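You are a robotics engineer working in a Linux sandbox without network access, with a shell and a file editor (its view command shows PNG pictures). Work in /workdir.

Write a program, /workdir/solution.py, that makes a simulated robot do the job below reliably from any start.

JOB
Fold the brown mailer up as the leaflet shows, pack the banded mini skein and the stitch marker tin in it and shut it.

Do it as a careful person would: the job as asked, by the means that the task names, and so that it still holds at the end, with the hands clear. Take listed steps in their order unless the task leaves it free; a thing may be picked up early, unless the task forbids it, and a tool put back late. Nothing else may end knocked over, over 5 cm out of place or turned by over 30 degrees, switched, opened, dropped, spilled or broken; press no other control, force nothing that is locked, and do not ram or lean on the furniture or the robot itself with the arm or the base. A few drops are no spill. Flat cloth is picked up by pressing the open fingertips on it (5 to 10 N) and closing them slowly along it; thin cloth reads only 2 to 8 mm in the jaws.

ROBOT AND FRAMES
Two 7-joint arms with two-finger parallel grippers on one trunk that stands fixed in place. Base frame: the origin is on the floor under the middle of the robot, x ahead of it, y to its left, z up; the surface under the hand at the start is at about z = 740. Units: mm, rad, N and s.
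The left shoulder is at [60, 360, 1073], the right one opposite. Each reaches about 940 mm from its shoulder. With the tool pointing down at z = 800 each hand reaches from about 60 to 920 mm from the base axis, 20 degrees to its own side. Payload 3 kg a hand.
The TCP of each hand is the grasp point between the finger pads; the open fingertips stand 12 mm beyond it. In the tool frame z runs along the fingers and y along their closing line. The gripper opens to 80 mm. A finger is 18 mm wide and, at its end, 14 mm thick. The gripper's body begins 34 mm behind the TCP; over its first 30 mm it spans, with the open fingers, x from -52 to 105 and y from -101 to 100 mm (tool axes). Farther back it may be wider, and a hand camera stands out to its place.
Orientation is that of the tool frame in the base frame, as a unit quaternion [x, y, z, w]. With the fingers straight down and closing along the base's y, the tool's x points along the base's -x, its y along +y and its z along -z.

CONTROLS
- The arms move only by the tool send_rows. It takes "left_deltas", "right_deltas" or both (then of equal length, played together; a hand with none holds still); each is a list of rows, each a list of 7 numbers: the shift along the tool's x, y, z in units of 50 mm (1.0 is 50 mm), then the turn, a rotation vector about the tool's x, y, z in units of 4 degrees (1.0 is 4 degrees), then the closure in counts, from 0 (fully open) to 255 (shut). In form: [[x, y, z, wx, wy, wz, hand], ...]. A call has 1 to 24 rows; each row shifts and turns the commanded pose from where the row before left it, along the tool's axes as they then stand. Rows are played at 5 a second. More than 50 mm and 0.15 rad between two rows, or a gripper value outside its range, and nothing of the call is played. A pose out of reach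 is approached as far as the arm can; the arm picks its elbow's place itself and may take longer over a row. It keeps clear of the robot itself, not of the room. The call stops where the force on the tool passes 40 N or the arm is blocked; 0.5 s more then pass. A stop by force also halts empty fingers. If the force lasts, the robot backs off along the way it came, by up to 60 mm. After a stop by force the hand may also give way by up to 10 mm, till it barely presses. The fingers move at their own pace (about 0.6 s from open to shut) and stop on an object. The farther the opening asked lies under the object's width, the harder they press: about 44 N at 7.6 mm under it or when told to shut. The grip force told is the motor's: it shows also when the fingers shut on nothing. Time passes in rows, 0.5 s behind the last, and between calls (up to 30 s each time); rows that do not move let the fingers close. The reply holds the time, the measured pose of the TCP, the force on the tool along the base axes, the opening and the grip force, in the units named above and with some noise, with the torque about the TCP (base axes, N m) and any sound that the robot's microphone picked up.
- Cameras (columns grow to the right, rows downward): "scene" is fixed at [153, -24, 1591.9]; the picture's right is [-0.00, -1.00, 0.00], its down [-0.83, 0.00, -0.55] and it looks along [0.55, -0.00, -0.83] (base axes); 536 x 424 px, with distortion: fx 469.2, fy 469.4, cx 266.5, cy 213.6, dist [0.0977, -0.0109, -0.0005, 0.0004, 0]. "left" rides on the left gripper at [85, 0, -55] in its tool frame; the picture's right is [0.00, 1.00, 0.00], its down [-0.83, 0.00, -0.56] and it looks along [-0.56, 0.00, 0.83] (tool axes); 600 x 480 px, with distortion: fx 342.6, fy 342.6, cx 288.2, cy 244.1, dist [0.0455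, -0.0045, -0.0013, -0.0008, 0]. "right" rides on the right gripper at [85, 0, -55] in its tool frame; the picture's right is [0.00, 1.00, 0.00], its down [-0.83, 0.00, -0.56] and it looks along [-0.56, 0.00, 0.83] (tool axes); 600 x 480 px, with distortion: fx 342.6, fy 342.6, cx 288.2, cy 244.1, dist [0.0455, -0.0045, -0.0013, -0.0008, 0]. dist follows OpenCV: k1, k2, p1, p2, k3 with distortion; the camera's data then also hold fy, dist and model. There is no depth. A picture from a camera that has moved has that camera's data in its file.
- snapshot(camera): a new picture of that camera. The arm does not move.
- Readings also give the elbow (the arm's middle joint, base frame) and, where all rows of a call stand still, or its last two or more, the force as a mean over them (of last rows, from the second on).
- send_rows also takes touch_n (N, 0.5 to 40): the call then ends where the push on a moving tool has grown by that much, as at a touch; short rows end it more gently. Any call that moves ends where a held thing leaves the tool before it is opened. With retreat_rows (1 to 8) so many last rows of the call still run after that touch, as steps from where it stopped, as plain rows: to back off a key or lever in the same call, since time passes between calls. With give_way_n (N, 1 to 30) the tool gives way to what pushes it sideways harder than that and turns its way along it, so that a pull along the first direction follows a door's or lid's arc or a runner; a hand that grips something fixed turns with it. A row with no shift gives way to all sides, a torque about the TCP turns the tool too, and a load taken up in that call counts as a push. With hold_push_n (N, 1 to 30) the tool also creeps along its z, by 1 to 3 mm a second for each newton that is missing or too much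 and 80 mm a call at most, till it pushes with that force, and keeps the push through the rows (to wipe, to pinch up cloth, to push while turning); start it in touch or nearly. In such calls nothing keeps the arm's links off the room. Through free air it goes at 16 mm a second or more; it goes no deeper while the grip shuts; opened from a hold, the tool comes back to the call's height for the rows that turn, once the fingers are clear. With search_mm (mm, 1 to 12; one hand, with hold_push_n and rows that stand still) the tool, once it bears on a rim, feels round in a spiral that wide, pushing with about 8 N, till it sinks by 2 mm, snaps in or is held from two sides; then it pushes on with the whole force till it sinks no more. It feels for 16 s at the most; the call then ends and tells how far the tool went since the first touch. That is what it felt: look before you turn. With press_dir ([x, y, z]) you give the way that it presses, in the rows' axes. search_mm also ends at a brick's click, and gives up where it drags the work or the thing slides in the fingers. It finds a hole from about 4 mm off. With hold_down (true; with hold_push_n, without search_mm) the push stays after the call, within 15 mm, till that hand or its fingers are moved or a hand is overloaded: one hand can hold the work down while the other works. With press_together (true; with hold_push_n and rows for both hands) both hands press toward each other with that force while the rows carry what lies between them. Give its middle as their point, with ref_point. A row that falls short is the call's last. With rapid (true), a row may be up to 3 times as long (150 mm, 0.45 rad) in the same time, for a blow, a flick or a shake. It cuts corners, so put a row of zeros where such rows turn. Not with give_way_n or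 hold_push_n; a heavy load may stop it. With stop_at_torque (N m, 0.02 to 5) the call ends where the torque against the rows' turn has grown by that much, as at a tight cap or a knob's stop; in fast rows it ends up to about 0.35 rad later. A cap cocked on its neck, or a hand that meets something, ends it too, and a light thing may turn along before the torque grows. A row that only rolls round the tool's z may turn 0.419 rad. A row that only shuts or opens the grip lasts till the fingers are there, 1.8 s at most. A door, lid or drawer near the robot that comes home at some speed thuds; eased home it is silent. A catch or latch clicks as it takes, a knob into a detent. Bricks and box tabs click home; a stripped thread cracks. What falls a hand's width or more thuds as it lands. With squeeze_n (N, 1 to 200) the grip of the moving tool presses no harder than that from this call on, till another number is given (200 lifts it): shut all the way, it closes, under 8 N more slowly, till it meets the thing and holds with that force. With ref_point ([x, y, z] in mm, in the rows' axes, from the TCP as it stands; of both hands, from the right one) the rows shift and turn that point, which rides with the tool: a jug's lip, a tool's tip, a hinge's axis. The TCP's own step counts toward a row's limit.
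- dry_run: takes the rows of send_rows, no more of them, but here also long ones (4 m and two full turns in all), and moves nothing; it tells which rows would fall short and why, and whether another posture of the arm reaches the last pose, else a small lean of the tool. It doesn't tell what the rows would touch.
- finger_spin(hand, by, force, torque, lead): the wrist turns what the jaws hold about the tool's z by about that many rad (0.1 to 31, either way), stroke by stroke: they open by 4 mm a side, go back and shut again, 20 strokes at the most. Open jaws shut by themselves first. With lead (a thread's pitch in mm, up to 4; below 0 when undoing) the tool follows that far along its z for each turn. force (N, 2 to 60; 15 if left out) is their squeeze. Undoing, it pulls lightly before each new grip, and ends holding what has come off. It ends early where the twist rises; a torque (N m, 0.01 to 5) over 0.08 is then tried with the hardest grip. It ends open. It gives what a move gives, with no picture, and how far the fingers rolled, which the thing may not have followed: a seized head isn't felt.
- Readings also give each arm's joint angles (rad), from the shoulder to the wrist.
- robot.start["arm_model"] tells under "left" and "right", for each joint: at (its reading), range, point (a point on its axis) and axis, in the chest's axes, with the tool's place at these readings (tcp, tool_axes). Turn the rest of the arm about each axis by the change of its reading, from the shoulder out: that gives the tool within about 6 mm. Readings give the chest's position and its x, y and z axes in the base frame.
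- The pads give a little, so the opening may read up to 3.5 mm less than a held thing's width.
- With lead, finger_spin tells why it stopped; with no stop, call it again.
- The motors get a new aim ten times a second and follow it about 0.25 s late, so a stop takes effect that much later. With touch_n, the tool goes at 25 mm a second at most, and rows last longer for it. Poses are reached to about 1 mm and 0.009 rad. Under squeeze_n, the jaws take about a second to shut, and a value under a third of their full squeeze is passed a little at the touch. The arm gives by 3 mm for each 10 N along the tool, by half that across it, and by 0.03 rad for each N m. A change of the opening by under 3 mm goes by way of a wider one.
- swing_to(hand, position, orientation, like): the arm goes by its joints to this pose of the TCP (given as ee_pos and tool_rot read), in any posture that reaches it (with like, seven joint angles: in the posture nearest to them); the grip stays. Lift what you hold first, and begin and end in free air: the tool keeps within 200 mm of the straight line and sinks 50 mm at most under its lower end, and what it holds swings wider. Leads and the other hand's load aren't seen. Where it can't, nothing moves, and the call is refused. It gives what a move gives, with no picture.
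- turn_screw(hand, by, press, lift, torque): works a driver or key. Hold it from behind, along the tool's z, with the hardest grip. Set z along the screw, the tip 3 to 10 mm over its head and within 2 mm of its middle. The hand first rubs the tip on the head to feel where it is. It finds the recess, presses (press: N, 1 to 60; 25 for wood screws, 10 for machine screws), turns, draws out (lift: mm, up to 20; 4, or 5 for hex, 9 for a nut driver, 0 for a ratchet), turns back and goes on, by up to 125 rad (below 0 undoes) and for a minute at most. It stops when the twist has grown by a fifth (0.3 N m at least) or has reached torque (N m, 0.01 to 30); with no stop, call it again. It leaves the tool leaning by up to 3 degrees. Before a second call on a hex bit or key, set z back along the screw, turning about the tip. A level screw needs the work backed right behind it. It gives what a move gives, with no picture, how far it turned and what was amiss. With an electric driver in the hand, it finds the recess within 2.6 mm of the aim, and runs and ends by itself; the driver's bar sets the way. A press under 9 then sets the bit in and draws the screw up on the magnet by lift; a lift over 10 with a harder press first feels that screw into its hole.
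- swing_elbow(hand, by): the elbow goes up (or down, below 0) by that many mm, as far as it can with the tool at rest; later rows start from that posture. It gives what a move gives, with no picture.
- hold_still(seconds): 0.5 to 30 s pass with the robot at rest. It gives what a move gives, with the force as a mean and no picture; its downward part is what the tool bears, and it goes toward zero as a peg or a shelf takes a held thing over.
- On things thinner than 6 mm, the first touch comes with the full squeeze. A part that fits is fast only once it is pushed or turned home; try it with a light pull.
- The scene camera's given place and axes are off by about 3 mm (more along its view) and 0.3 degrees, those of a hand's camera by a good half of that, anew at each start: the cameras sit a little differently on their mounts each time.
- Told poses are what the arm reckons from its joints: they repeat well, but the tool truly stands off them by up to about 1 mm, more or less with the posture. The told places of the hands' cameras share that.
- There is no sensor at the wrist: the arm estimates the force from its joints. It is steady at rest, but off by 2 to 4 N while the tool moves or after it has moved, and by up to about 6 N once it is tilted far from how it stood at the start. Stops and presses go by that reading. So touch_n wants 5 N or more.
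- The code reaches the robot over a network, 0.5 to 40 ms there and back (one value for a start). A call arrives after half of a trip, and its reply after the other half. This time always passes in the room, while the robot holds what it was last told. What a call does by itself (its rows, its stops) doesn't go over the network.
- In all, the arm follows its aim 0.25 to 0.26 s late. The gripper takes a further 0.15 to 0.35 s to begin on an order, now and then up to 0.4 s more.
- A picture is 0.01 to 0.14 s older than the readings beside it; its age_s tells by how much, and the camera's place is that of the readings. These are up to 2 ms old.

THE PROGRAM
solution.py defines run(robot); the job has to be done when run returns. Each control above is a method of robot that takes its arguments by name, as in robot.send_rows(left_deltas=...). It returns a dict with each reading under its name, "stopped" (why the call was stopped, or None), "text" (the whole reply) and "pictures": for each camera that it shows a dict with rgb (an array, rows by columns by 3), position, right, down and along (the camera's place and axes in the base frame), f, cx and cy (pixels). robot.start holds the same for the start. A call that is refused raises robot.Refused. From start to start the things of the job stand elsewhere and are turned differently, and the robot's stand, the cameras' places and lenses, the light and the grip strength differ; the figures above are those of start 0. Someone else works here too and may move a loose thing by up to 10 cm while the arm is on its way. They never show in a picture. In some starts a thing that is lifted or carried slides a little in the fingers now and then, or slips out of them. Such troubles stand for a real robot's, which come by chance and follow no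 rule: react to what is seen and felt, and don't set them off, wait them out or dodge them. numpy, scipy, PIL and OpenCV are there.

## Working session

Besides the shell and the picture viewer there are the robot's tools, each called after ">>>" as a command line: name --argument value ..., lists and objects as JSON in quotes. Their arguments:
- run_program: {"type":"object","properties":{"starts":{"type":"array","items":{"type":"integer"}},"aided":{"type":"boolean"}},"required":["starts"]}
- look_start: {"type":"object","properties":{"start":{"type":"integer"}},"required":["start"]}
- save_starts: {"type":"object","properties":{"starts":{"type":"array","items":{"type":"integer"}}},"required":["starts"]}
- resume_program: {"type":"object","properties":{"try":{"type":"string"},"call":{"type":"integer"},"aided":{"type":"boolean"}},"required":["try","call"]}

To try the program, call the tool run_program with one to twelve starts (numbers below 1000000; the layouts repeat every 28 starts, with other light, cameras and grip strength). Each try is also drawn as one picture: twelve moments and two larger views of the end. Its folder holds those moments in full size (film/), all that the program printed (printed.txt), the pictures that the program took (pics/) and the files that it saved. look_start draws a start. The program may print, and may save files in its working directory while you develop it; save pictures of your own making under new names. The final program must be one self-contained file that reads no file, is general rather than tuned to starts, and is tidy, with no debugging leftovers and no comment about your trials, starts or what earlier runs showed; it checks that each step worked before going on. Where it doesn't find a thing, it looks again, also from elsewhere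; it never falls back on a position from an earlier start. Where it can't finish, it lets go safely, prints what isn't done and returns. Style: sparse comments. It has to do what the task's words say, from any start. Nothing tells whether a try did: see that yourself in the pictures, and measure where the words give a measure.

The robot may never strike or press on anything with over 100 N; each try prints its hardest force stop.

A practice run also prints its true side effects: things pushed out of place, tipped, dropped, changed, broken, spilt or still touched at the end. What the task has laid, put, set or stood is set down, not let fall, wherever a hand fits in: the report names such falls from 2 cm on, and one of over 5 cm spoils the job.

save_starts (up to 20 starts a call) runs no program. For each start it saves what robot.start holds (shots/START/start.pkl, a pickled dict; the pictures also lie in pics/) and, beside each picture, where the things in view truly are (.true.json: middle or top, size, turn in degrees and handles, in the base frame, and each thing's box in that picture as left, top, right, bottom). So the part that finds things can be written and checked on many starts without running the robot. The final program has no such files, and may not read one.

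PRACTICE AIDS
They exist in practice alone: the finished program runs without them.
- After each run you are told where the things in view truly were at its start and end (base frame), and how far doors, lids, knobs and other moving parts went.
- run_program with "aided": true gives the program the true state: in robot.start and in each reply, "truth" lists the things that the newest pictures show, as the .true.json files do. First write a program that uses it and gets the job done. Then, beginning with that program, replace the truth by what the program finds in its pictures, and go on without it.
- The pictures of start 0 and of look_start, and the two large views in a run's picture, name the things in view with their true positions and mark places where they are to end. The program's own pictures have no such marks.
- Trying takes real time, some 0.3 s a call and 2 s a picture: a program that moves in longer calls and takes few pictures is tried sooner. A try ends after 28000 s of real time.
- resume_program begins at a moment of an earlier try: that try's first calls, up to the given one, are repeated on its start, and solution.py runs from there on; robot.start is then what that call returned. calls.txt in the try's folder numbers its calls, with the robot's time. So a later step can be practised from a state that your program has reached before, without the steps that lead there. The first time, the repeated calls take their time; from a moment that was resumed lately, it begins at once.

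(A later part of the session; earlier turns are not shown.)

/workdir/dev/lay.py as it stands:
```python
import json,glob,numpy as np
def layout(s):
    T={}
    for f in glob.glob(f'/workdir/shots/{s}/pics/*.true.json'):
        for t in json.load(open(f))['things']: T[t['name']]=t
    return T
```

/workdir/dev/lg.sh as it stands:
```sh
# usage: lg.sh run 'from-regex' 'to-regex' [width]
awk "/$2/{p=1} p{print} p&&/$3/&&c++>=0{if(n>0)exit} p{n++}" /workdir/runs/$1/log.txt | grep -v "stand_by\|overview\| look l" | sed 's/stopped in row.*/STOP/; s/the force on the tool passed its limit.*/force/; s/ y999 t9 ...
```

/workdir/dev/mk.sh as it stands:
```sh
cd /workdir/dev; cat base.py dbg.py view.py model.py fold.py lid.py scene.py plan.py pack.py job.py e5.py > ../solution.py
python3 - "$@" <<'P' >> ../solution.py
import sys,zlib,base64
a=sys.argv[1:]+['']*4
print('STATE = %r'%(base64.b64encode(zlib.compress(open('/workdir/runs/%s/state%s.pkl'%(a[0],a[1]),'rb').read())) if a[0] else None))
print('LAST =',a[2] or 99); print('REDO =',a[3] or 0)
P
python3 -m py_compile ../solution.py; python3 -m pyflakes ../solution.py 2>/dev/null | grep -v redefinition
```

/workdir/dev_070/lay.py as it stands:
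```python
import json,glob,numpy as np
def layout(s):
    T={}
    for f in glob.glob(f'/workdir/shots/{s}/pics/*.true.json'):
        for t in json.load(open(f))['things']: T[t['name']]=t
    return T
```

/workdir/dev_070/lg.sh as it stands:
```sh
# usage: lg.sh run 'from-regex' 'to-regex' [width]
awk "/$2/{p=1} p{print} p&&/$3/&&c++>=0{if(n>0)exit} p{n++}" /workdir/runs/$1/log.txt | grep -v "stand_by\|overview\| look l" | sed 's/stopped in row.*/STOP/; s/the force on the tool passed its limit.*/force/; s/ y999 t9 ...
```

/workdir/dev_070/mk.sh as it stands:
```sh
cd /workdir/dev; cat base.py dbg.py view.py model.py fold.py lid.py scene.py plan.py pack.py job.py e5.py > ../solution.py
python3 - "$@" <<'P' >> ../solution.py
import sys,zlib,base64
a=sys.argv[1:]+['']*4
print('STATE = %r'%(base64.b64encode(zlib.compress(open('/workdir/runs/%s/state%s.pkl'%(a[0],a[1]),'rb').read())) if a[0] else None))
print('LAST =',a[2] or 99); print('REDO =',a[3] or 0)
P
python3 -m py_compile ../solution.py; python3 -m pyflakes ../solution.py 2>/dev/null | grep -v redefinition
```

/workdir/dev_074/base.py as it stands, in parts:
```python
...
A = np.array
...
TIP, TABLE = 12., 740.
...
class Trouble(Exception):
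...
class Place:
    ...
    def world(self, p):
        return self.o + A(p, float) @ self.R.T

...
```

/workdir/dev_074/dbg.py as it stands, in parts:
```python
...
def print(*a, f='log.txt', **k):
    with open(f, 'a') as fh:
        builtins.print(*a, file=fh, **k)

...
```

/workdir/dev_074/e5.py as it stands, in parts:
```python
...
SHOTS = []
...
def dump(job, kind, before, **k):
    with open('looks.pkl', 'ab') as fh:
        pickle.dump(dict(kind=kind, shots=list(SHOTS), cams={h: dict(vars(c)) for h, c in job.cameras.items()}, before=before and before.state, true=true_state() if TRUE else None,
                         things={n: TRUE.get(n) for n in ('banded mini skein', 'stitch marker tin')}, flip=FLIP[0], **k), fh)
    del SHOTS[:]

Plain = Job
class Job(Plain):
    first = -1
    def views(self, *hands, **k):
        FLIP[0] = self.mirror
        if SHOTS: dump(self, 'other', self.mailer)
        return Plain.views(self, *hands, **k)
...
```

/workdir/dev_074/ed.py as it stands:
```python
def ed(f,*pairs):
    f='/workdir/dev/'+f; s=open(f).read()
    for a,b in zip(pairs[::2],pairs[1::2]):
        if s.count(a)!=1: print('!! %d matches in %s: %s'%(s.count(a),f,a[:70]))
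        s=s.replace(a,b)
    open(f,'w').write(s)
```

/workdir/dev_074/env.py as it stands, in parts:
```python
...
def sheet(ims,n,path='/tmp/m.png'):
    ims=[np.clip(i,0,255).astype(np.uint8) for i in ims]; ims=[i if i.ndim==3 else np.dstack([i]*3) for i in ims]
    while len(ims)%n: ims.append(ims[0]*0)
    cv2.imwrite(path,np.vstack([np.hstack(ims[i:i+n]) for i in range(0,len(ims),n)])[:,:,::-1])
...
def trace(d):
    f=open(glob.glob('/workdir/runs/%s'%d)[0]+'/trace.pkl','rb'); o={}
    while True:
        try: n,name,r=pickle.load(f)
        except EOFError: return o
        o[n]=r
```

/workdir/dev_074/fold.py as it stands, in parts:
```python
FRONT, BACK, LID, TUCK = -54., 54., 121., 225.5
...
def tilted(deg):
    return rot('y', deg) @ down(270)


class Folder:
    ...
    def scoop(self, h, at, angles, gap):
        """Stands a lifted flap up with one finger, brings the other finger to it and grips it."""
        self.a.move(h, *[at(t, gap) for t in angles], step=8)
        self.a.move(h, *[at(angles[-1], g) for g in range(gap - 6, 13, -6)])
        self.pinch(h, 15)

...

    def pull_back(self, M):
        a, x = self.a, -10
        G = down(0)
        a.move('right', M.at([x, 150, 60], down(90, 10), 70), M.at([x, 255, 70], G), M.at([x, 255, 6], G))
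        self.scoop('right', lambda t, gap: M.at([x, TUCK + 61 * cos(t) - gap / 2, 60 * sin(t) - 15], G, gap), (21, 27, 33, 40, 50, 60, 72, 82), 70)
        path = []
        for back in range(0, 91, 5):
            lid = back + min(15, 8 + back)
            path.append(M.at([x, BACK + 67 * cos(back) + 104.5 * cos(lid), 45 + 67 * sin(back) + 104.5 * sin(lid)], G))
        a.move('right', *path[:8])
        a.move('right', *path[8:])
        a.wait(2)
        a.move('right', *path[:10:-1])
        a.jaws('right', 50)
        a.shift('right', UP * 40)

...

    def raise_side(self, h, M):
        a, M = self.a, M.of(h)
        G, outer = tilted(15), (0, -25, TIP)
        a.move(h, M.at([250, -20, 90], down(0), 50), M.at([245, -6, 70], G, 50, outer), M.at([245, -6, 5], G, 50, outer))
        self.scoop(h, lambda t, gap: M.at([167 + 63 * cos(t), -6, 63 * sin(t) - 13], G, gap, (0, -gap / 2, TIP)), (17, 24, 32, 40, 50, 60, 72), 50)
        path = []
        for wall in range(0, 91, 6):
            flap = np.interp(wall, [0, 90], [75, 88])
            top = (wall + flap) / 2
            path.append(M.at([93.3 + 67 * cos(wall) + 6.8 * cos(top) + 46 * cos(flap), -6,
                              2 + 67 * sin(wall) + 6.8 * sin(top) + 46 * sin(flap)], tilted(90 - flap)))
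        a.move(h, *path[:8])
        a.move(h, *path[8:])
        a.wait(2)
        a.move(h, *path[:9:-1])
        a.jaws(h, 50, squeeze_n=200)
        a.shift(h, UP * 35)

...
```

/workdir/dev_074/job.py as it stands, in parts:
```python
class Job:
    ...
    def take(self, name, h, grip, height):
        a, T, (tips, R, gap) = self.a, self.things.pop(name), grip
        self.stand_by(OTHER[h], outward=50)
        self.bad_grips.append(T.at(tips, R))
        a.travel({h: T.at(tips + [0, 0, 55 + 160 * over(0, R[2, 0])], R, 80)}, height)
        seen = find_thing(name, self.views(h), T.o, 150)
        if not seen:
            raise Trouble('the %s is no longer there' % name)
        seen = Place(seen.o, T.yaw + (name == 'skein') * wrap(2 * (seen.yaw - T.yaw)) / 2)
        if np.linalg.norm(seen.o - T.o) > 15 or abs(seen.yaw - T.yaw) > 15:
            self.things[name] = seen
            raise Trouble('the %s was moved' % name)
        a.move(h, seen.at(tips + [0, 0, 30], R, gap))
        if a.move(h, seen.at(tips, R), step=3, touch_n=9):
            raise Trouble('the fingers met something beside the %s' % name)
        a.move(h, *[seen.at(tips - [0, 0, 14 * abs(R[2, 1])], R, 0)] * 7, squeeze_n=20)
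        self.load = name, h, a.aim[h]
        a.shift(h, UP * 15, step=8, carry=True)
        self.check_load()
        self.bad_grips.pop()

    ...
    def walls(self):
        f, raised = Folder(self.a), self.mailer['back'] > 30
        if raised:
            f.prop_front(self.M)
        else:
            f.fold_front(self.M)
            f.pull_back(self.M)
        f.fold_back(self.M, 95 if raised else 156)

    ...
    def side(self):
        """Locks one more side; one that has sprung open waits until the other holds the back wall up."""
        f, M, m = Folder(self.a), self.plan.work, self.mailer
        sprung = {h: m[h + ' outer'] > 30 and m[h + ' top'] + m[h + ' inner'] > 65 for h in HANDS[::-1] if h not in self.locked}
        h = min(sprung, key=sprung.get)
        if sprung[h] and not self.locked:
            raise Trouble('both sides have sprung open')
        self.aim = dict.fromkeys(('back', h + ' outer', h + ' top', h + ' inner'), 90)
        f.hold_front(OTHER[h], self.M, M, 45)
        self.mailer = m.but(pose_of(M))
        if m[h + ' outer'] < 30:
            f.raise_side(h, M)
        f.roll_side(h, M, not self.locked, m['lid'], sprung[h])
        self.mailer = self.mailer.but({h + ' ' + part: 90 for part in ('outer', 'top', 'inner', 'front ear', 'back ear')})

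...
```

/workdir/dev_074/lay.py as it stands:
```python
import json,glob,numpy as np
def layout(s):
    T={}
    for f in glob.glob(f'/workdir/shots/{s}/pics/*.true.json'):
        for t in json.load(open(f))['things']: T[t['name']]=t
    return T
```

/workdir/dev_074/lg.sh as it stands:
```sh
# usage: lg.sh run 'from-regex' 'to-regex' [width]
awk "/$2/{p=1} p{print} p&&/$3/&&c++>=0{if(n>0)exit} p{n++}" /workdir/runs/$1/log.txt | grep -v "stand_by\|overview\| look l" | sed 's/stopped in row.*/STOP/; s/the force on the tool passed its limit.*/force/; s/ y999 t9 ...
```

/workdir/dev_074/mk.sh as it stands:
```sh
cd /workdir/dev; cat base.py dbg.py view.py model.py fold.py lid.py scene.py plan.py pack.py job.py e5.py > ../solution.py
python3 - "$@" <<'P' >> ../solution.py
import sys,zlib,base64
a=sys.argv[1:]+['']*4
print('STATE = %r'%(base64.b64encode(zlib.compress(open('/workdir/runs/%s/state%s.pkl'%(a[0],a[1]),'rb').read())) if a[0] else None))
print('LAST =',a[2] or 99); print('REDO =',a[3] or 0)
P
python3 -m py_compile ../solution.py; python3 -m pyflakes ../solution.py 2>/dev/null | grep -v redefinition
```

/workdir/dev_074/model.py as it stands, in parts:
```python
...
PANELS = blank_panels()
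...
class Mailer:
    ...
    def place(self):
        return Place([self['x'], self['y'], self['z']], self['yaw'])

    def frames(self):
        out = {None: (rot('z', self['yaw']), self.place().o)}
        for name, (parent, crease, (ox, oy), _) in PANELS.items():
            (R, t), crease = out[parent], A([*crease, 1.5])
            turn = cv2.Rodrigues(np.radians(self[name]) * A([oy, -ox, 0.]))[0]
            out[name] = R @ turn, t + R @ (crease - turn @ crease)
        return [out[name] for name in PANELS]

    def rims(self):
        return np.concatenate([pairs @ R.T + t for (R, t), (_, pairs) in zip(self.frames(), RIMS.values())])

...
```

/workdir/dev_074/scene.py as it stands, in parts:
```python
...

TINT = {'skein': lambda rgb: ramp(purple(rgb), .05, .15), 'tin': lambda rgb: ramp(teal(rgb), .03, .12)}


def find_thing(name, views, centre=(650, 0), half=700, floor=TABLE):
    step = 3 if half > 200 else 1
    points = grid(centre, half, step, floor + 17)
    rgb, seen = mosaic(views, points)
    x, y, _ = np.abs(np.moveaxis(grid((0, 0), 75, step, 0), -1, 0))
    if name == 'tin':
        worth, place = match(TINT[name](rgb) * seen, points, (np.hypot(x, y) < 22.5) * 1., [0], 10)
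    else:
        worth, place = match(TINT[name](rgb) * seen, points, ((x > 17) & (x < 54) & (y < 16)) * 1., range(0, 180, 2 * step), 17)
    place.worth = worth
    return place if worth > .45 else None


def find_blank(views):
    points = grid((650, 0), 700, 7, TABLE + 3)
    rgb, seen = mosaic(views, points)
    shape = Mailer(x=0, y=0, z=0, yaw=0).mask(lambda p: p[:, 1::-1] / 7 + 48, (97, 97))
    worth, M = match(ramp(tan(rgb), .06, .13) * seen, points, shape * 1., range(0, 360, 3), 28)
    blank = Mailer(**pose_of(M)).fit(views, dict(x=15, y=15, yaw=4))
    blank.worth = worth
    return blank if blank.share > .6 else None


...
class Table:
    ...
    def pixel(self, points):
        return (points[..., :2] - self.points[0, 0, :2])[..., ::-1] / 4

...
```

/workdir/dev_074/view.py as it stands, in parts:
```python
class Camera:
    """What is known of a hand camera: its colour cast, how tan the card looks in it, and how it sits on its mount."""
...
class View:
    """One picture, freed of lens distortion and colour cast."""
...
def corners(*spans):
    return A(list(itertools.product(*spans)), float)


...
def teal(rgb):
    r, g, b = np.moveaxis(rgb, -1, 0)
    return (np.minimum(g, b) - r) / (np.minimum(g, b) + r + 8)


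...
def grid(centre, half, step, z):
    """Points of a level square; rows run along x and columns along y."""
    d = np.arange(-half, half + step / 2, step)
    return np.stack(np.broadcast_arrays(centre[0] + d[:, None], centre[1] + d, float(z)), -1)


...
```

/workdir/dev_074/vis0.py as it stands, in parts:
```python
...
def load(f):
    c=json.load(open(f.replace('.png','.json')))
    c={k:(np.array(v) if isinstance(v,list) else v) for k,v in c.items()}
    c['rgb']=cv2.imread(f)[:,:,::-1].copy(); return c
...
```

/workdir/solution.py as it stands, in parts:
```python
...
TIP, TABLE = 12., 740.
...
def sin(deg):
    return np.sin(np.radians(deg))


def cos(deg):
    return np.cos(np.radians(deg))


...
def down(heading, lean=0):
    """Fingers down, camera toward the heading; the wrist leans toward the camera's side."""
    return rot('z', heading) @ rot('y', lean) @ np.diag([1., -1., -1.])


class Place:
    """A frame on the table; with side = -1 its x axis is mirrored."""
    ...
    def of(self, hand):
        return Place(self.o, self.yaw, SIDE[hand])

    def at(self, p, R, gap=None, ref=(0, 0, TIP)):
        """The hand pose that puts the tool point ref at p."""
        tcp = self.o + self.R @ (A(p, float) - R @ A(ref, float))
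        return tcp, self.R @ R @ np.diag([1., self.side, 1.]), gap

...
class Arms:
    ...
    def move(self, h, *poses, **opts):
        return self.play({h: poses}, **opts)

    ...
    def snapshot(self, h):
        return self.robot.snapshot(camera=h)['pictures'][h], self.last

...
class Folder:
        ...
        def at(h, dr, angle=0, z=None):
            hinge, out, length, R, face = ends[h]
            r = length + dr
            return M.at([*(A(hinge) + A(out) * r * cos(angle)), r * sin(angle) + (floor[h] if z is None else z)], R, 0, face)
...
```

View /workdir/runs/074_start236851/film.png

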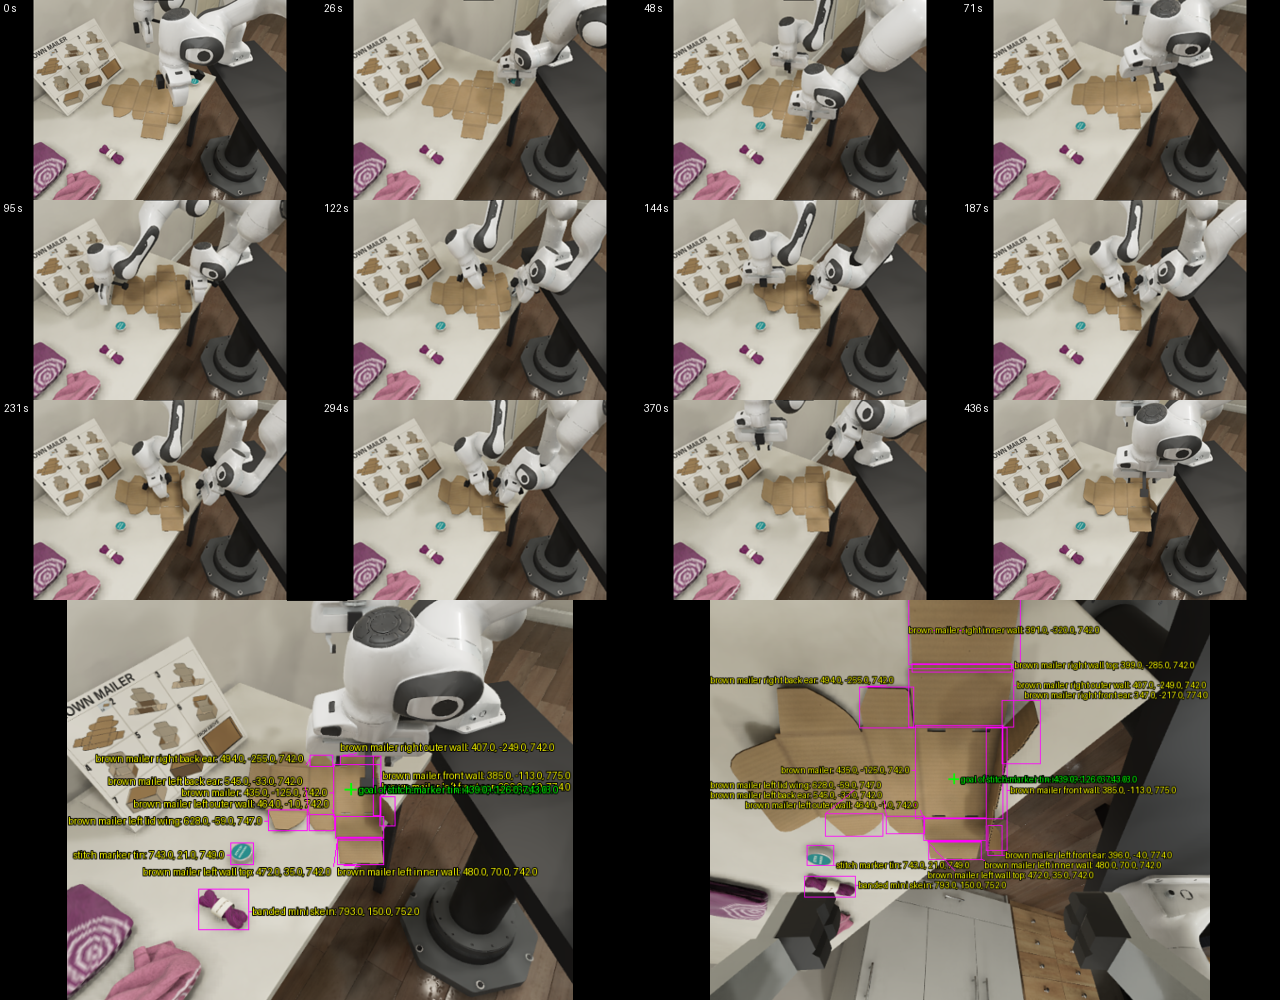

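```bash
cd /workdir/dev; sh mk.sh 074_start236851 1 1; cat >> ../solution.py <<'E'
def scoop(self, h, at, angles, gap):
    for t in angles:
        self.a.move(h, at(t, gap), step=8)
        if t in (40, 60, 82):
            for c in ('right', 'scene'): self.a.robot.snapshot(camera=c)
    raise KeyError
Folder.scoop = scoop
E
```

```text
(no output)
```

>>> resume_program --try "074_start236851" --call 63 --aided true

```text
start 236851: the program ran to its end; ended at 150 s after 28 calls; force stops 0; side effects: yarn box front is still touched; yarn box flap is still touched; picture: runs/075_start236851/film.png
truly, at the start (base frame, mm): brown mailer middle [535.0, -109.0, 741.0], turned -112.0 degrees; banded mini skein middle [793.0, 150.0, 752.0], turned 133.0 degrees; brown mailer inside top [539.0, -111.0, 743.0], turned -112.0 degrees; stitch marker tin middle [324.0, -184.0, 749.0], turned -124.0 degrees; brown mailer right back ear middle [573.0, -247.0, 741.0], turned to 0.0 degrees (shut 90.0, open 0.0); brown mailer right wall top middle [475.0, -261.0, 741.0], turned to 0.0 degrees (shut 90.0, open 0.0); brown mailer right inner wall middle [461.0, -295.0, 741.0], turned to 0.0 degrees (shut 90.0, open 0.0); brown mailer right outer wall middle [488.0, -227.0, 741.0], turned to -0.0 degrees (shut 90.0, open 0.0); brown mailer right lid wing middle [657.0, -272.0, 741.0], turned to 0.0 degrees (shut 90.0, open 0.0); brown mailer left inner wall middle [609.0, 77.0, 741.0], turned to 0.0 degrees (shut 90.0, open 0.0); brown mailer left wall top middle [596.0, 43.0, 741.0], turned to 0.0 degrees (shut 90.0, open 0.0); brown mailer left front ear middle [497.0, 29.0, 741.0], turned to -0.0 degrees (shut 90.0, open 0.0); brown mailer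 left outer wall middle [582.0, 9.0, 741.0], turned to -0.0 degrees (shut 90.0, open 0.0); brown mailer back wall middle [617.0, -141.0, 741.0], turned to -0.0 degrees (shut 90.0, open 0.0); brown mailer lid middle [696.0, -173.0, 741.0], turned to -0.0 degrees (shut 90.0, open 0.0); brown mailer left back ear middle [657.0, -35.0, 741.0], turned to 0.0 degrees (shut 90.0, open 0.0)
truly, at the end (base frame, mm): brown mailer middle [484.0, -151.0, 741.0], turned -101.0 degrees; banded mini skein middle [793.0, 150.0, 752.0], turned 133.0 degrees; brown mailer inside top [488.0, -152.0, 743.0], turned -101.0 degrees; stitch marker tin middle [743.0, 21.0, 749.0], turned -124.0 degrees; brown mailer front wall middle [460.0, -147.0, 757.0], turned to 152.3 degrees (shut 90.0, open 0.0); brown mailer tuck flap middle [720.0, -198.0, 802.0], turned to 26.1 degrees (shut 90.0, open 0.0); brown mailer lid middle [651.0, -185.0, 763.0], turned to 16.4 degrees (shut 90.0, open 0.0); brown mailer left front ear middle [473.0, -39.0, 770.0], turned to -40.6 degrees (shut 90.0, open 0.0); brown mailer left outer wall middle [509.0, -27.0, 742.0], turned to 0.8 degrees (shut 90.0, open 0.0); brown mailer left lid wing middle [672.0, -80.0, 763.0], turned to 0.1 degrees (shut 90.0, open 0.0); brown mailer back wall middle [570.0, -168.0, 743.0], turned to 3.3 degrees (shut 90.0, open 0.0); brown mailer right lid wing middle [630.0, -289.0, 763.0], turned to 0.0 degrees (shut 90.0, open 0.0); brown mailer right front ear middle [431.0, -251.0, 770.0], turned to -40.6 degrees (shut 90.0, open 0.0); brown mailer left back ear middle [591.0, -56.0, 743.0], turned to 0.0 degrees (shut 90.0, open 0.0); brown mailer left wall top middle [516.0, 9.0, 742.0], turned to -0.1 degrees (shut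 90.0, open 0.0); brown mailer right outer wall middle [459.0, -276.0, 742.0], turned to 0.0 degrees (shut 90.0, open 0.0)
truly, parts that move: brown mailer right back ear turns from 90 (shut) to 0 (open) degrees: 0 at the start, 0 to 0.3 on the way, 0.1 at the end; brown mailer right wall top turns from 90 (shut) to 0 (open) degrees: 0 at the start, 0 to 0 on the way, 0 at the end; brown mailer right inner wall turns from 90 (shut) to 0 (open) degrees: 0 at the start, 0 to 0 on the way, 0 at the end; brown mailer right outer wall turns from 90 (shut) to 0 (open) degrees: -0 at the start, -0 to 0.1 on the way, 0 at the end; brown mailer right lid wing turns from 90 (shut) to 0 (open) degrees: 0 at the start, 0 to 0 on the way, 0 at the end; brown mailer left inner wall turns from 90 (shut) to 0 (open) degrees: 0 at the start, 0 to 0 on the way, -0 at the end; brown mailer left wall top turns from 90 (shut) to 0 (open) degrees: 0 at the start, -0.1 to 0 on the way, -0.1 at the end; brown mailer left front ear turns from 90 (shut) to 0 (open) degrees: -0 at the start, -40.6 to 0.1 on the way, -40.6 at the end
Traceback (most recent call last):
```

```bash
cd /workdir; sh dev/lg.sh 075_start236851 'LOOK' 'Traceback' 170; ls runs/075_start236851/pics | grep png | tr '\n' ' '
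```

```text
LOOK [(0, 97), (-80, 97), (-120, 97)] 0.1 -0.6 0.4 
STEP 1 folding the front and back after call 5
6 fold_front l(-24 -137 5.8)w0.0 r(23 16 60.1)w80.1 
7 press r(23 16 11.4)w80.1 
8 press r(23 17 7.4)w79.8 touch
9 press r(23 17 7.1)F(3 -5 14)w79.8 
10 fold_front l(-24 -119 7.9)w0.0 F=22 
11 fold_front l(-24 -27 35.8)w0.0 F=132 |M 491 -152 741 y-101 t0 
12 fold_front l(-24 -19 26.0)F(-3 -6 15)w0.0 F=148 lfe=-28 rfe=-28 
13 let_go r(23 14 26.5)w80.1 
14 pull_back r(-11 253 6.0)w69.9 F=150 tuck=23 lfe=-32 rfe=-32 
15 scoop r(-11 246 6.3)w69.9 
16 scoop r(-11 243 11.6)w69.9 
17 scoop r(-11 240 17.6)w69.9 B=2 lid=2 
18 scoop r(-11 236 22.9)w69.9 lfe=-34 rfe=-34 
21 scoop r(-10 228 30.3)w69.9 B=5 lid=4 tuck=26 
22 scoop r(-11 220 36.6)w70.2 tuck=30 
25 scoop r(-10 216 45.2)F(1 10 2)w71.1 B=6 lid=9 lfe=-36 rfe=-36 |M 488 -152 741 y-101 t0 
26 scoop r(-9 212 49.9)F(0 17 3)w72.0 F=152 B=3 lid=16 tuck=26 lfe=-40 rfe=-40 |M 484 -151 741 y-101 t0 
Traceback (most recent call last):
083_right.png 087_left.png 088_right.png 106_right.png 107_scene.png 110_right.png 111_scene.png 114_right.png 115_scene.png 
```

```bash
cd /workdir/runs/075_start236851/pics; python3 -c "
import cv2,numpy as np
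ims=[cv2.resize(cv2.imread(f'{n}_right.png')[130:480,80:520],None,fx=1,fy=1) for n in (106,110,114)]
cv2.imwrite('/tmp/m.png',np.hstack(ims))"
```

```text
(no output)
```

View /tmp/m.png

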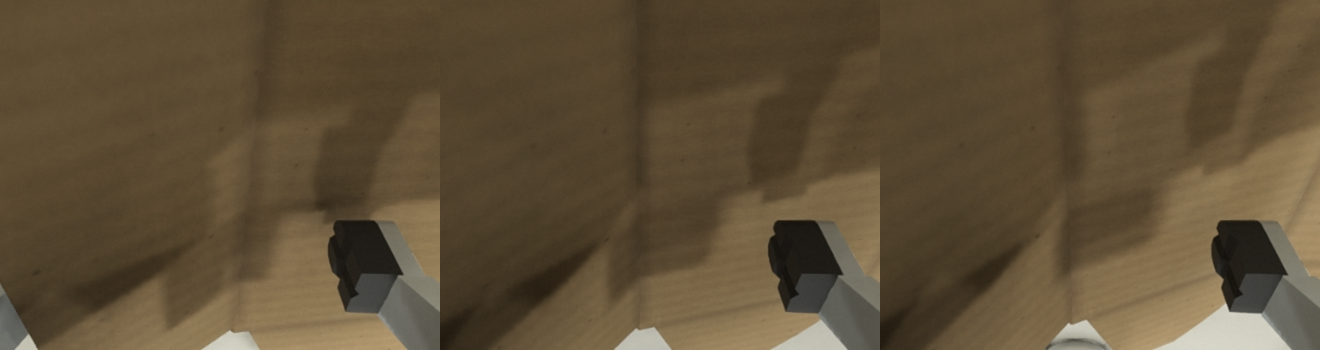

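```bash
cd /workdir/dev; python3 - <<'E'
from ed import ed
ed('model.py', '''    def rims(self):''', '''    def place_of(self, name):
        """The mailer's place, shifted as far as the crease of that panel has risen from the flat."""
        (R, t), M = self.frames()[list(PANELS).index(name)], self.place()
        return Place(t + (R - M.R) @ [*PANELS[name][1], 1.5], M.yaw)

    def rims(self):''')
ed('fold.py', '''    def pull_back(self, M):
        a, x = self.a, -10
        G = down(0)
        a.move('right', M.at([x, 150, 60], down(90, 10), 70), M.at([x, 255, 70], G), M.at([x, 255, 6], G))
        self.scoop('right', lambda t, gap: M.at([x, TUCK + 61 * cos(t) - gap / 2, 60 * sin(t) - 15], G, gap), (21, 27, 33, 40, 50, 60, 72, 82), 70)
''', '''    def pull_back(self, M, flap):
        a, x, G = self.a, -10, down(0)

        def edge(t, gap):
            return flap.at([x, TUCK + 61 * cos(t) - gap / 2, 60 * sin(t) - np.interp(t, [55, 82], [10.5, 15])], G, gap)
        a.move('right', M.at([x, 150, 60], down(90, 10), 70), flap.at([x, 255, 70], G), flap.at([x, 255, 10], G))
        self.scoop('right', edge, (21, 27, 33, 40, 50, 60, 72, 82), 70)
''', '''    def raise_side(self, h, M):
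        a, M = self.a, M.of(h)
        G, outer = tilted(15), (0, -25, TIP)
        a.move(h, M.at([250, -20, 90], down(0), 50), M.at([245, -6, 70], G, 50, outer), M.at([245, -6, 5], G, 50, outer))
        self.scoop(h, lambda t, gap: M.at([167 + 63 * cos(t), -6, 63 * sin(t) - 13], G, gap, (0, -gap / 2, TIP)), (17, 24, 32, 40, 50, 60, 72), 50)
        path = []
        for wall in range(0, 91, 6):
            flap = np.interp(wall, [0, 90], [75, 88])
            top = (wall + flap) / 2
            path.append(M.at([93.3 + 67 * cos(wall) + 6.8 * cos(top) + 46 * cos(flap), -6,
                              2 + 67 * sin(wall) + 6.8 * sin(top) + 46 * sin(flap)], tilted(90 - flap)))
''', '''    def raise_side(self, h, M, flap):
        a, M, flap = self.a, M.of(h), flap.of(h)
        G, outer = tilted(15), (0, -25, TIP)

        def edge(t, gap):
            return flap.at([167 + 63 * cos(t), -6, 63 * sin(t) - np.interp(t, [45, 72], [10.5, 13])], G, gap, (0, -gap / 2, TIP))
        a.move(h, M.at([250, -20, 90], down(0), 50), M.at([245, -6, 70], G, 50, outer), flap.at([245, -6, 7], G, 50, outer))
        self.scoop(h, edge, (17, 24, 32, 40, 50, 60, 72), 50)
        path = []
        for wall in range(0, 91, 6):
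            inner = np.interp(wall, [0, 90], [75, 88])
            top = (wall + inner) / 2
            path.append(M.at([93.3 + 67 * cos(wall) + 6.8 * cos(top) + 46 * cos(inner), -6,
                              2 + 67 * sin(wall) + 6.8 * sin(top) + 46 * sin(inner)], tilted(90 - inner)))
''', '"""Stands a lifted flap up with one finger, brings the other finger to it and grips it."""', '"""Stands a lifted flap up with its edge on the middle of one pad, brings the other finger to it and grips it."""')
ed('job.py', "f.pull_back(self.M)", "f.pull_back(self.M, self.mailer.place_of('tuck'))", "f.raise_side(h, M)", "f.raise_side(h, M, self.mailer.place_of(h + ' inner'))")
E
sh mk.sh 074_start110967 7 7; cat >> ../solution.py <<'E'
_mv = Arms.move
def mv(self, h, *poses, **o):
    who = traceback.extract_stack()[-2].name
    if who == 'pack':
        for p in poses: _mv(self, h, p, **o); self.robot.snapshot(camera='scene'); self.robot.snapshot(camera=h)
    else: return _mv(self, h, *poses, **o)
Arms.move = mv
E
```

```text
(no output)
```

>>> resume_program --try "074_start110967" --call 246 --aided true

```text
start 110967: the program ran to its end; ended at 539 s after 42 calls; force stops 0; side effects: mini skein was dropped, not set down; banded mini skein was let fall 8 cm into its place; picture: runs/076_start110967/film.png
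truly, at the start (base frame, mm): brown mailer middle [547.0, -39.0, 741.0], turned -96.0 degrees; banded mini skein middle [528.0, 254.0, 752.0], turned 178.0 degrees; brown mailer inside top [551.0, -39.0, 743.0], turned -96.0 degrees; stitch marker tin middle [652.0, -283.0, 749.0], turned 158.0 degrees; brown mailer left inner wall middle [567.0, 160.0, 741.0], turned to 0.0 degrees (shut 90.0, open 0.0); brown mailer left wall top middle [564.0, 124.0, 741.0], turned to 0.0 degrees (shut 90.0, open 0.0); brown mailer left outer wall middle [560.0, 88.0, 741.0], turned to -0.0 degrees (shut 90.0, open 0.0); brown mailer right inner wall middle [526.0, -238.0, 741.0], turned to 0.0 degrees (shut 90.0, open 0.0); brown mailer left back ear middle [644.0, 66.0, 741.0], turned to 0.0 degrees (shut 90.0, open 0.0); brown mailer right wall top middle [530.0, -202.0, 741.0], turned to 0.0 degrees (shut 90.0, open 0.0); brown mailer right back ear middle [621.0, -161.0, 741.0], turned to 0.0 degrees (shut 90.0, open 0.0); brown mailer left front ear middle [473.0, 83.0, 741.0], turned to -0.0 degrees (shut 90.0, open 0.0); brown mailer right outer wall middle [534.0, -165.0, 741.0], turned to -0.0 degrees (shut 90.0, open 0.0); brown mailer right lid wing middle [708.0, -163.0, 741.0], turned to 0.0 degrees (shut 90.0, open 0.0); brown mailer left lid wing middle [730.0, 50.0, 741.0], turned to 0.0 degrees (shut 90.0, open 0.0); brown mailer back wall middle [634.0, -48.0, 741.0], turned to -0.0 degrees (shut 90.0, open 0.0)
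truly, at the end (base frame, mm): brown mailer middle [501.0, -150.0, 741.0], turned -98.0 degrees; banded mini skein middle [535.0, -139.0, 755.0]; brown mailer inside top [505.0, -151.0, 743.0], turned -98.0 degrees; stitch marker tin middle [775.0, -333.0, 749.0], turned 158.0 degrees; brown mailer left lid wing middle [581.0, -54.0, 860.0], turned to 1.4 degrees (shut 90.0, open 0.0); brown mailer right lid wing middle [553.0, -265.0, 860.0], turned to 0.0 degrees (shut 90.0, open 0.0); brown mailer left wall top middle [513.0, -61.0, 809.0], turned to 88.5 degrees (shut 90.0, open 0.0); brown mailer right wall top middle [489.0, -240.0, 809.0], turned to 89.4 degrees (shut 90.0, open 0.0); brown mailer tuck flap middle [571.0, -160.0, 942.0], turned to 16.2 degrees (shut 90.0, open 0.0); brown mailer left outer wall middle [513.0, -58.0, 775.0], turned to 89.6 degrees (shut 90.0, open 0.0); brown mailer right outer wall middle [488.0, -243.0, 775.0], turned to 89.6 degrees (shut 90.0, open 0.0); brown mailer left inner wall middle [512.0, -65.0, 776.0], turned to 90.9 degrees (shut 90.0, open 0.0); brown mailer right inner wall middle [489.0, -236.0, 776.0], turned to 89.9 degrees (shut 90.0, open 0.0); brown mailer left back ear middle [545.0, -65.0, 776.0], turned to 89.4 degrees (shut 90.0, open 0.0); brown mailer lid middle [567.0, -159.0, 860.0], turned to -3.2 degrees (shut 90.0, open 0.0); brown mailer right back ear middle [521.0, -244.0, 776.0], turned to 89.4 degrees (shut 90.0, open 0.0)
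truly, parts that move: brown mailer left inner wall turns from 90 (shut) to 0 (open) degrees: 0 at the start, 0 to 129.6 on the way, 90.9 at the end; brown mailer left wall top turns from 90 (shut) to 0 (open) degrees: 0 at the start, -4.1 to 89.9 on the way, 88.5 at the end; brown mailer left outer wall turns from 90 (shut) to 0 (open) degrees: -0 at the start, -0 to 90.5 on the way, 89.6 at the end; brown mailer right inner wall turns from 90 (shut) to 0 (open) degrees: 0 at the start, 0 to 132.6 on the way, 89.9 at the end; brown mailer left back ear turns from 90 (shut) to 0 (open) degrees: 0 at the start, -0.5 to 141.5 on the way, 89.4 at the end; brown mailer right wall top turns from 90 (shut) to 0 (open) degrees: 0 at the start, -4 to 90.6 on the way, 89.4 at the end; brown mailer right back ear turns from 90 (shut) to 0 (open) degrees: 0 at the start, -0.5 to 139.7 on the way, 89.4 at the end; brown mailer left front ear turns from 90 (shut) to 0 (open) degrees: -0 at the start, -37.7 to 158.4 on the way, 89.5 at the end
The mailer is folded, packed and shut.
```

```bash
cd /workdir; sh dev/lg.sh 076_start110967 'LOOK' 'Traceback' 170; ls runs/076_start110967/pics | grep png | tr '\n' ' '
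```

```text
LOOK [(0, 99), (-80, 99), (-104, 98)] 0.5 -1.3 0.4 
STEP 7 packing the skein after call 5
6 stand r(524 -125 289.8)w79.8 F=90 B=85 lbe=89 
8 take l(-402 -65 121.9)w79.6 
10 mv l(-401 -63 36.8)w48.6 |S 491 251 752 y177 t0 
11 mv l(-401 -64 6.6)w48.6 |S 449 257 759 
12 mv l(-401 -64 6.6)w13.5 |S 451 261 753 
13 mv l(-402 -64 21.1)w13.5 |S 451 261 767 
14 pack l(-248 -81 182.8)w13.7 |S 481 136 942 
15 stand r(190 -67 269.9)w79.8 
LOOK [(0, 100), (-80, 100), (-157, 100)] 0.4 -0.7 0.3 
18 stand r(283 -28 290.0)w79.8 
20 mv l(-4 -6 155.4)w13.5 |S 498 -116 926 
23 mv l(-3 14 96.2)w13.5 |S 518 -120 868 
26 set_down l(-4 14 95.9)w13.5 |S 518 -118 867 
27 mv l(-3 13 70.8)w13.5 |S 517 -119 842 
28 mv l(-3 13 70.8)w23.4 |S 521 -119 842 
29 mv l(-3 13 70.8)w41.4 |S 535 -139 755 
30 mv l(-4 13 95.4)w41.4 
31 mv l(-4 -6 154.9)w41.4 
34 mv l(-169 -90 268.6)w41.4 
38 stand l(-187 -69 270.2)w80.0 r(189 -67 270.1)w79.8 
41 pic rbe=89 
LOOK [(0, 99), (-80, 99), (-122, 98)] 0.3 -1.5 0.3 
The mailer is folded, packed and shut.
288_right.png 292_left.png 293_right.png 298_left.png 306_right.png 311_scene.png 312_left.png 314_scene.png 315_left.png 322_scene.png 323_left.png 325_scene.png 326_left.png 331_left.png 332_right.png 
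```

```bash
cd /workdir/dev; python3 - <<'E'
from ed import ed
ed('scene.py', '''def find_blank(views):''', '''def astray(name, view, T):
    """How far from T a thing lies in a picture taken close up."""
    tint = (TINT[name](view.rgb) - .4) * view.clear

    def worth(shift):
        mask = np.zeros(tint.shape, np.uint8)
        for lump in TINTED[name]:
            cv2.fillConvexPoly(mask, cv2.convexHull(np.int32(view.pixel(T.world(lump + shift)))), 1)
        return (tint * mask).sum()
    return np.linalg.norm(max(grid((0, 0), 90, 6, 0).reshape(-1, 3), key=worth))


def find_blank(views):''', '''teal(rgb), .03, .12)}
''', '''teal(rgb), .03, .12)}
TINTED = {'skein': [corners((17 * end, 52 * end), (-14, 14), (-14, 5)) for end in (-1, 1)],
          'tin': [A([(23 * cos(t), 23 * sin(t), 0) for t in range(0, 360, 30)])]}
''', "centre=(650, 0), half=700, floor=TABLE):", "centre=(650, 0), half=700):", "floor + 17", "TABLE + 17")
ed('job.py', '''        self.load = name, h, a.aim[h]
''', '''        if astray(name, self.views(h, zoom=.4)[0], seen) > 20:
            raise Trouble('the %s is not gripped where it should be' % name)
        self.load = name, h, a.aim[h]
''')
ed('e5.py', '''Plain = Job
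''', '''_astray = astray
def astray(name, view, T):
    d = _astray(name, view, T); print('ASTRAY', name, round(d))
    with open('astray.pkl', 'ab') as fh: pickle.dump((name, SHOTS[-1][1], dict(vars(view.camera)), T.o, T.yaw), fh)
    return d

Plain = Job
''')
E
sh mk.sh 074_start110967 7 8
```

```text
(no output)
```

>>> resume_program --try "074_start110967" --call 246 --aided true

```text
start 110967: the program ran to its end; ended at 642 s after 91 calls; force stops 0; side effects: banded mini skein was let fall 3 cm into its place; picture: runs/077_start110967/film.png
truly, at the start (base frame, mm): brown mailer middle [547.0, -39.0, 741.0], turned -96.0 degrees; banded mini skein middle [528.0, 254.0, 752.0], turned 178.0 degrees; brown mailer inside top [551.0, -39.0, 743.0], turned -96.0 degrees; stitch marker tin middle [652.0, -283.0, 749.0], turned 158.0 degrees; brown mailer left inner wall middle [567.0, 160.0, 741.0], turned to 0.0 degrees (shut 90.0, open 0.0); brown mailer left wall top middle [564.0, 124.0, 741.0], turned to 0.0 degrees (shut 90.0, open 0.0); brown mailer left outer wall middle [560.0, 88.0, 741.0], turned to -0.0 degrees (shut 90.0, open 0.0); brown mailer right inner wall middle [526.0, -238.0, 741.0], turned to 0.0 degrees (shut 90.0, open 0.0); brown mailer left back ear middle [644.0, 66.0, 741.0], turned to 0.0 degrees (shut 90.0, open 0.0); brown mailer right wall top middle [530.0, -202.0, 741.0], turned to 0.0 degrees (shut 90.0, open 0.0); brown mailer right back ear middle [621.0, -161.0, 741.0], turned to 0.0 degrees (shut 90.0, open 0.0); brown mailer left front ear middle [473.0, 83.0, 741.0], turned to -0.0 degrees (shut 90.0, open 0.0); brown mailer right outer wall middle [534.0, -165.0, 741.0], turned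 to -0.0 degrees (shut 90.0, open 0.0); brown mailer right lid wing middle [708.0, -163.0, 741.0], turned to 0.0 degrees (shut 90.0, open 0.0); brown mailer left lid wing middle [730.0, 50.0, 741.0], turned to 0.0 degrees (shut 90.0, open 0.0); brown mailer back wall middle [634.0, -48.0, 741.0], turned to -0.0 degrees (shut 90.0, open 0.0)
truly, at the end (base frame, mm): brown mailer middle [501.0, -150.0, 741.0], turned -98.0 degrees; banded mini skein middle [524.0, -171.0, 755.0]; brown mailer inside top [505.0, -150.0, 743.0], turned -98.0 degrees; stitch marker tin middle [498.0, -110.0, 752.0], turned 106.0 degrees; brown mailer left lid wing middle [581.0, -53.0, 860.0], turned to 1.4 degrees (shut 90.0, open 0.0); brown mailer right lid wing middle [553.0, -265.0, 860.0], turned to 0.0 degrees (shut 90.0, open 0.0); brown mailer left wall top middle [513.0, -60.0, 809.0], turned to 88.4 degrees (shut 90.0, open 0.0); brown mailer right wall top middle [489.0, -239.0, 809.0], turned to 89.4 degrees (shut 90.0, open 0.0); brown mailer tuck flap middle [571.0, -159.0, 942.0], turned to 16.2 degrees (shut 90.0, open 0.0); brown mailer left outer wall middle [513.0, -57.0, 775.0], turned to 89.6 degrees (shut 90.0, open 0.0); brown mailer left inner wall middle [512.0, -64.0, 776.0], turned to 90.9 degrees (shut 90.0, open 0.0); brown mailer right outer wall middle [488.0, -242.0, 775.0], turned to 89.6 degrees (shut 90.0, open 0.0); brown mailer right inner wall middle [489.0, -235.0, 776.0], turned to 90.0 degrees (shut 90.0, open 0.0); brown mailer lid middle [567.0, -159.0, 860.0], turned to -3.2 degrees (shut 90.0, open 0.0); brown mailer left back ear middle [545.0, -65.0, 776.0], turned to 89.4 degrees (shut 90.0, open 0.0); brown mailer right back ear middle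 [521.0, -243.0, 776.0], turned to 89.4 degrees (shut 90.0, open 0.0)
truly, parts that move: brown mailer left inner wall turns from 90 (shut) to 0 (open) degrees: 0 at the start, 0 to 90.9 on the way, 90.9 at the end; brown mailer left wall top turns from 90 (shut) to 0 (open) degrees: 0 at the start, 0 to 88.5 on the way, 88.4 at the end; brown mailer left outer wall turns from 90 (shut) to 0 (open) degrees: -0 at the start, -0 to 89.6 on the way, 89.6 at the end; brown mailer right inner wall turns from 90 (shut) to 0 (open) degrees: 0 at the start, 0 to 90 on the way, 90 at the end; brown mailer left back ear turns from 90 (shut) to 0 (open) degrees: 0 at the start, 0 to 89.4 on the way, 89.4 at the end; brown mailer right wall top turns from 90 (shut) to 0 (open) degrees: 0 at the start, 0 to 89.5 on the way, 89.4 at the end; brown mailer right back ear turns from 90 (shut) to 0 (open) degrees: 0 at the start, 0 to 89.4 on the way, 89.4 at the end; brown mailer left front ear turns from 90 (shut) to 0 (open) degrees: -0 at the start, -0 to -0 on the way, -0 at the end
Hitch: the skein is not gripped where it should be
The mailer is folded, packed and shut.
```

```bash
cd /workdir; sh dev/lg.sh 077_start110967 'LOOK' 'Traceback' 170 | grep "take\|ASTR\|Hitch"; cd dev; cat > ast.py_ <<'E'
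from env import *
ims=[]
for d in sorted(glob.glob('/workdir/runs/'+sys.argv[1])):
    if not os.path.exists(d+'/astray.pkl'): continue
    f=open(d+'/astray.pkl','rb')
    while True:
        try: name,s,c,o,yaw=pickle.load(f)
        except EOFError: break
        cam=Camera(); vars(cam).update(c); v=View(*s,cam,.4); T=Place(o,yaw); t=time.time(); a=astray(name,v,T); t=time.time()-t
        print(os.path.basename(d),name,round(a),[round(astray(name,v,Place(T.world([x,0,0]),yaw))) for x in (-72,-40,-25,25,40,72)],'%.1fs'%t)
        im=v.rgb.copy()*(.6+.4*v.clear[...,None])
        for l in TINTED[name]: cv2.polylines(im,[cv2.convexHull(np.int32(v.pixel(T.world(l))))],True,(0,255,0),1)
        ims.append(im)
sheet(ims,5)
E
python3 ast.py_ '077*'
```

```text
8 take l(-402 -64 121.2)w79.6 
10 take l(-400 -63 36.1)w48.6 |S 492 251 752 y177 t0 
11 take l(-400 -63 6.5)w48.6 |S 454 248 758 
12 take l(-400 -63 6.7)w12.2 |S 454 258 757 
ASTRAY skein 72
Hitch: the skein is not gripped where it should be
35 take l(-401 -141 120.8)w80.0 
37 take l(-401 -137 36.0)w49.0 
38 take l(-401 -135 11.3)w49.0 
39 take l(-401 -135 11.1)w12.3 |S 452 263 753 
ASTRAY skein 0
41 take l(-401 -136 25.6)w12.2 |S 452 264 768 
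64 take r(144 296 65.1)w79.8 
66 take r(143 298 39.1)w61.8 
67 take r(143 298 9.3)w61.8 
68 take r(143 297 9.3)w46.4 
ASTRAY tin 0
70 take r(143 298 23.7)w46.4 |T 775 -333 764 y158 t0 
077_start110967 skein 72 [6, 31, 48, 90, 93, 97] 0.1s
077_start110967 skein 0 [72, 42, 24, 24, 42, 72] 0.1s
077_start110967 tin 0 [72, 42, 24, 24, 36, 72] 0.0s
```

View /tmp/m.png

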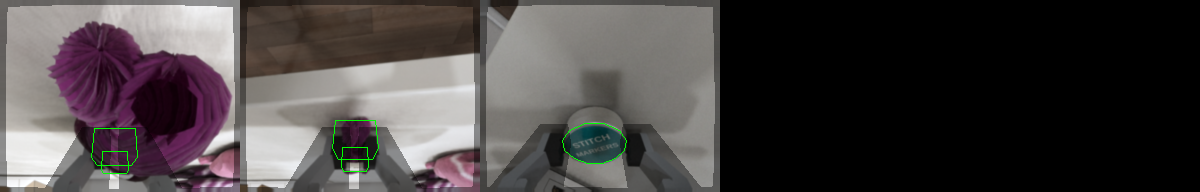

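```bash
cd /workdir; sed -n '/^3[5-9] /p;/^4[0-9] /p;/^5[0-9] /p;/^6[0-9] /p;/^7[0-9] /p' runs/077_start110967/log.txt | cut -c1-150; cd dev; python3 - <<'E'
from env import *
T=trace('077*')
for n in (37,38,39,57,58,59,62,63,64,66,67):
    r=T[n]; print(n,r['left_ee_pos'],r['right_ee_pos'],r['left_wrist_force'],r['stopped'],A(r['right_joint angles']).round(2).tolist())
print(T[38]['text'][:300])
E
grep -n "" ../runs/077*/calls.txt | sed -n '283,286p' | cut -c1-400
```

```text
35 540s take l(-401 -141 120.8)w80.0  
37 542s take l(-401 -137 36.0)w49.0  
38 545s take l(-401 -135 11.3)w49.0  
39 548s take l(-401 -135 11.1)w12.3 |S 452 263 753 y999 t99 
41 550s take l(-401 -136 25.6)w12.2 |S 452 264 768 y999 t99 
42 556s pack l(-247 -75 186.2)w12.2 |S 443 83 918 y999 t99 
43 558s stand r(190 -67 269.3)w79.8  
46 562s stand r(283 -28 290.5)w79.8 |S 442 85 917 y999 t99 
48 567s pack l(-3 18 95.6)w12.4 |S 513 -172 818 y999 t99 
49 569s set_down l(-3 18 96.1)w12.4  
50 571s set_down l(-3 17 71.4)w12.4 |S 512 -172 793 y999 t99 
51 573s set_down l(-3 18 71.4)w25.2 |S 507 -176 798 y999 t99 
52 574s set_down l(-3 18 71.4)w40.9 |S 523 -159 755 y999 t99 
53 575s set_down l(-4 18 95.6)w40.9  
55 578s pack l(-167 -88 271.0)w40.9  
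57 581s stand l(-187 -69 269.6)w80.0 r(189 -67 269.6)w79.8  
62 589s stand l(-766 -306 290.6)w80.0  
64 594s take r(144 296 65.1)w79.8  
66 596s take r(143 298 39.1)w61.8  
67 598s take r(143 298 9.3)w61.8  
68 600s take r(143 297 9.3)w46.4  
70 602s take r(143 298 23.7)w46.4 |T 775 -333 764 y158 t0 
71 607s pack r(216 47 299.3)w46.4 |T 517 -370 1039 y123 t0 
72 610s pack r(252 -79 183.8)w46.4 |T 387 -388 923 y106 t0 
73 614s stand l(-186 -69 269.9)w80.0  
76 619s stand l(-562 -146 290.4)w80.0  
78 625s pack r(-37 -22 42.0)w46.4 |T 483 -110 782 y106 t12 
79 626s set_down r(-37 -22 42.2)w46.4  
37 [416.4, 267.3, 787.1] [304.4, -651.3, 1042.1] [-1.1, 1.2, -0.8] None [-0.66, -0.49, -0.2, 2.63, -0.12, 1.0, -0.6]
38 [418.4, 266.5, 762.5] [304.3, -651.2, 1042.1] [-0.4, -0.1, 1.6] None [-0.66, -0.49, -0.2, 2.63, -0.12, 1.0, -0.6]
39 [418.4, 266.5, 762.3] [304.3, -651.2, 1042.2] [-0.6, 0.4, 2.7] None [-0.66, -0.49, -0.2, 2.63, -0.12, 1.0, -0.6]
57 [458.3, 47.9, 1021.2] [406.5, -330.8, 1021.2] [-1.3, -0.8, -0.1] None [0.18, -0.65, -0.19, 2.85, 0.16, 0.81, -1.17]
58 [458.3, 47.6, 1021.1] [406.5, -330.8, 1021.2] [-1.2, -0.9, 0.1] None [0.18, -0.65, -0.19, 2.85, 0.16, 0.81, -1.17]
59 [458.3, 47.7, 1021.0] [406.7, -330.7, 1021.9] [-1.3, -0.3, 0.3] None [-0.13, -0.64, 0.13, 2.84, 0.42, 0.87, -1.36]
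62 [304.1, 651.0, 1042.6] [406.7, -330.8, 1022.0] [-0.5, 1.0, 0.4] None [-0.13, -0.64, 0.13, 2.84, 0.42, 0.86, -1.36]
63 [304.3, 651.0, 1042.4] [406.7, -330.7, 1021.9] [-0.8, 1.7, 0.4] None [-0.13, -0.64, 0.13, 2.84, 0.42, 0.86, -1.36]
64 [304.0, 651.0, 1042.6] [773.9, -333.9, 817.1] [-0.1, 1.0, 1.6] None [-0.1, 0.84, 0.17, 1.49, -0.17, 0.83, -0.65]
66 [304.3, 650.9, 1042.6] [775.9, -333.0, 791.1] [-0.5, 1.8, 1.3] None [-0.1, 0.9, 0.17, 1.46, -0.18, 0.8, -0.65]
67 [304.4, 650.9, 1042.6] [775.8, -332.7, 761.3] [-0.2, 1.6, 1.7] None [-0.09, 0.96, 0.16, 1.44, -0.18, 0.76, -0.65]
time: 544.6
left_ee_pos: [418.4, 266.5, 762.5]
left_tool_rot: [0.068, 0.981, -0.01, 0.181]
left_wrist_force: [-0.4, -0.1, 1.6]
left_moment: [0.22, 0.1, 0.04]
left_width: 49.0
left_gripper_force: 0.1
left_joint angles: [0.44, 0.475, -0.138, 2.889, 0.017, -0.574, 0.173]
left_elbow: [260.9, 278.1, 1317
283:283 542.0 s send_rows
284:284 544.6 s send_rows
285:285 548.1 s send_rows
286:286 548.1 s snapshot
```

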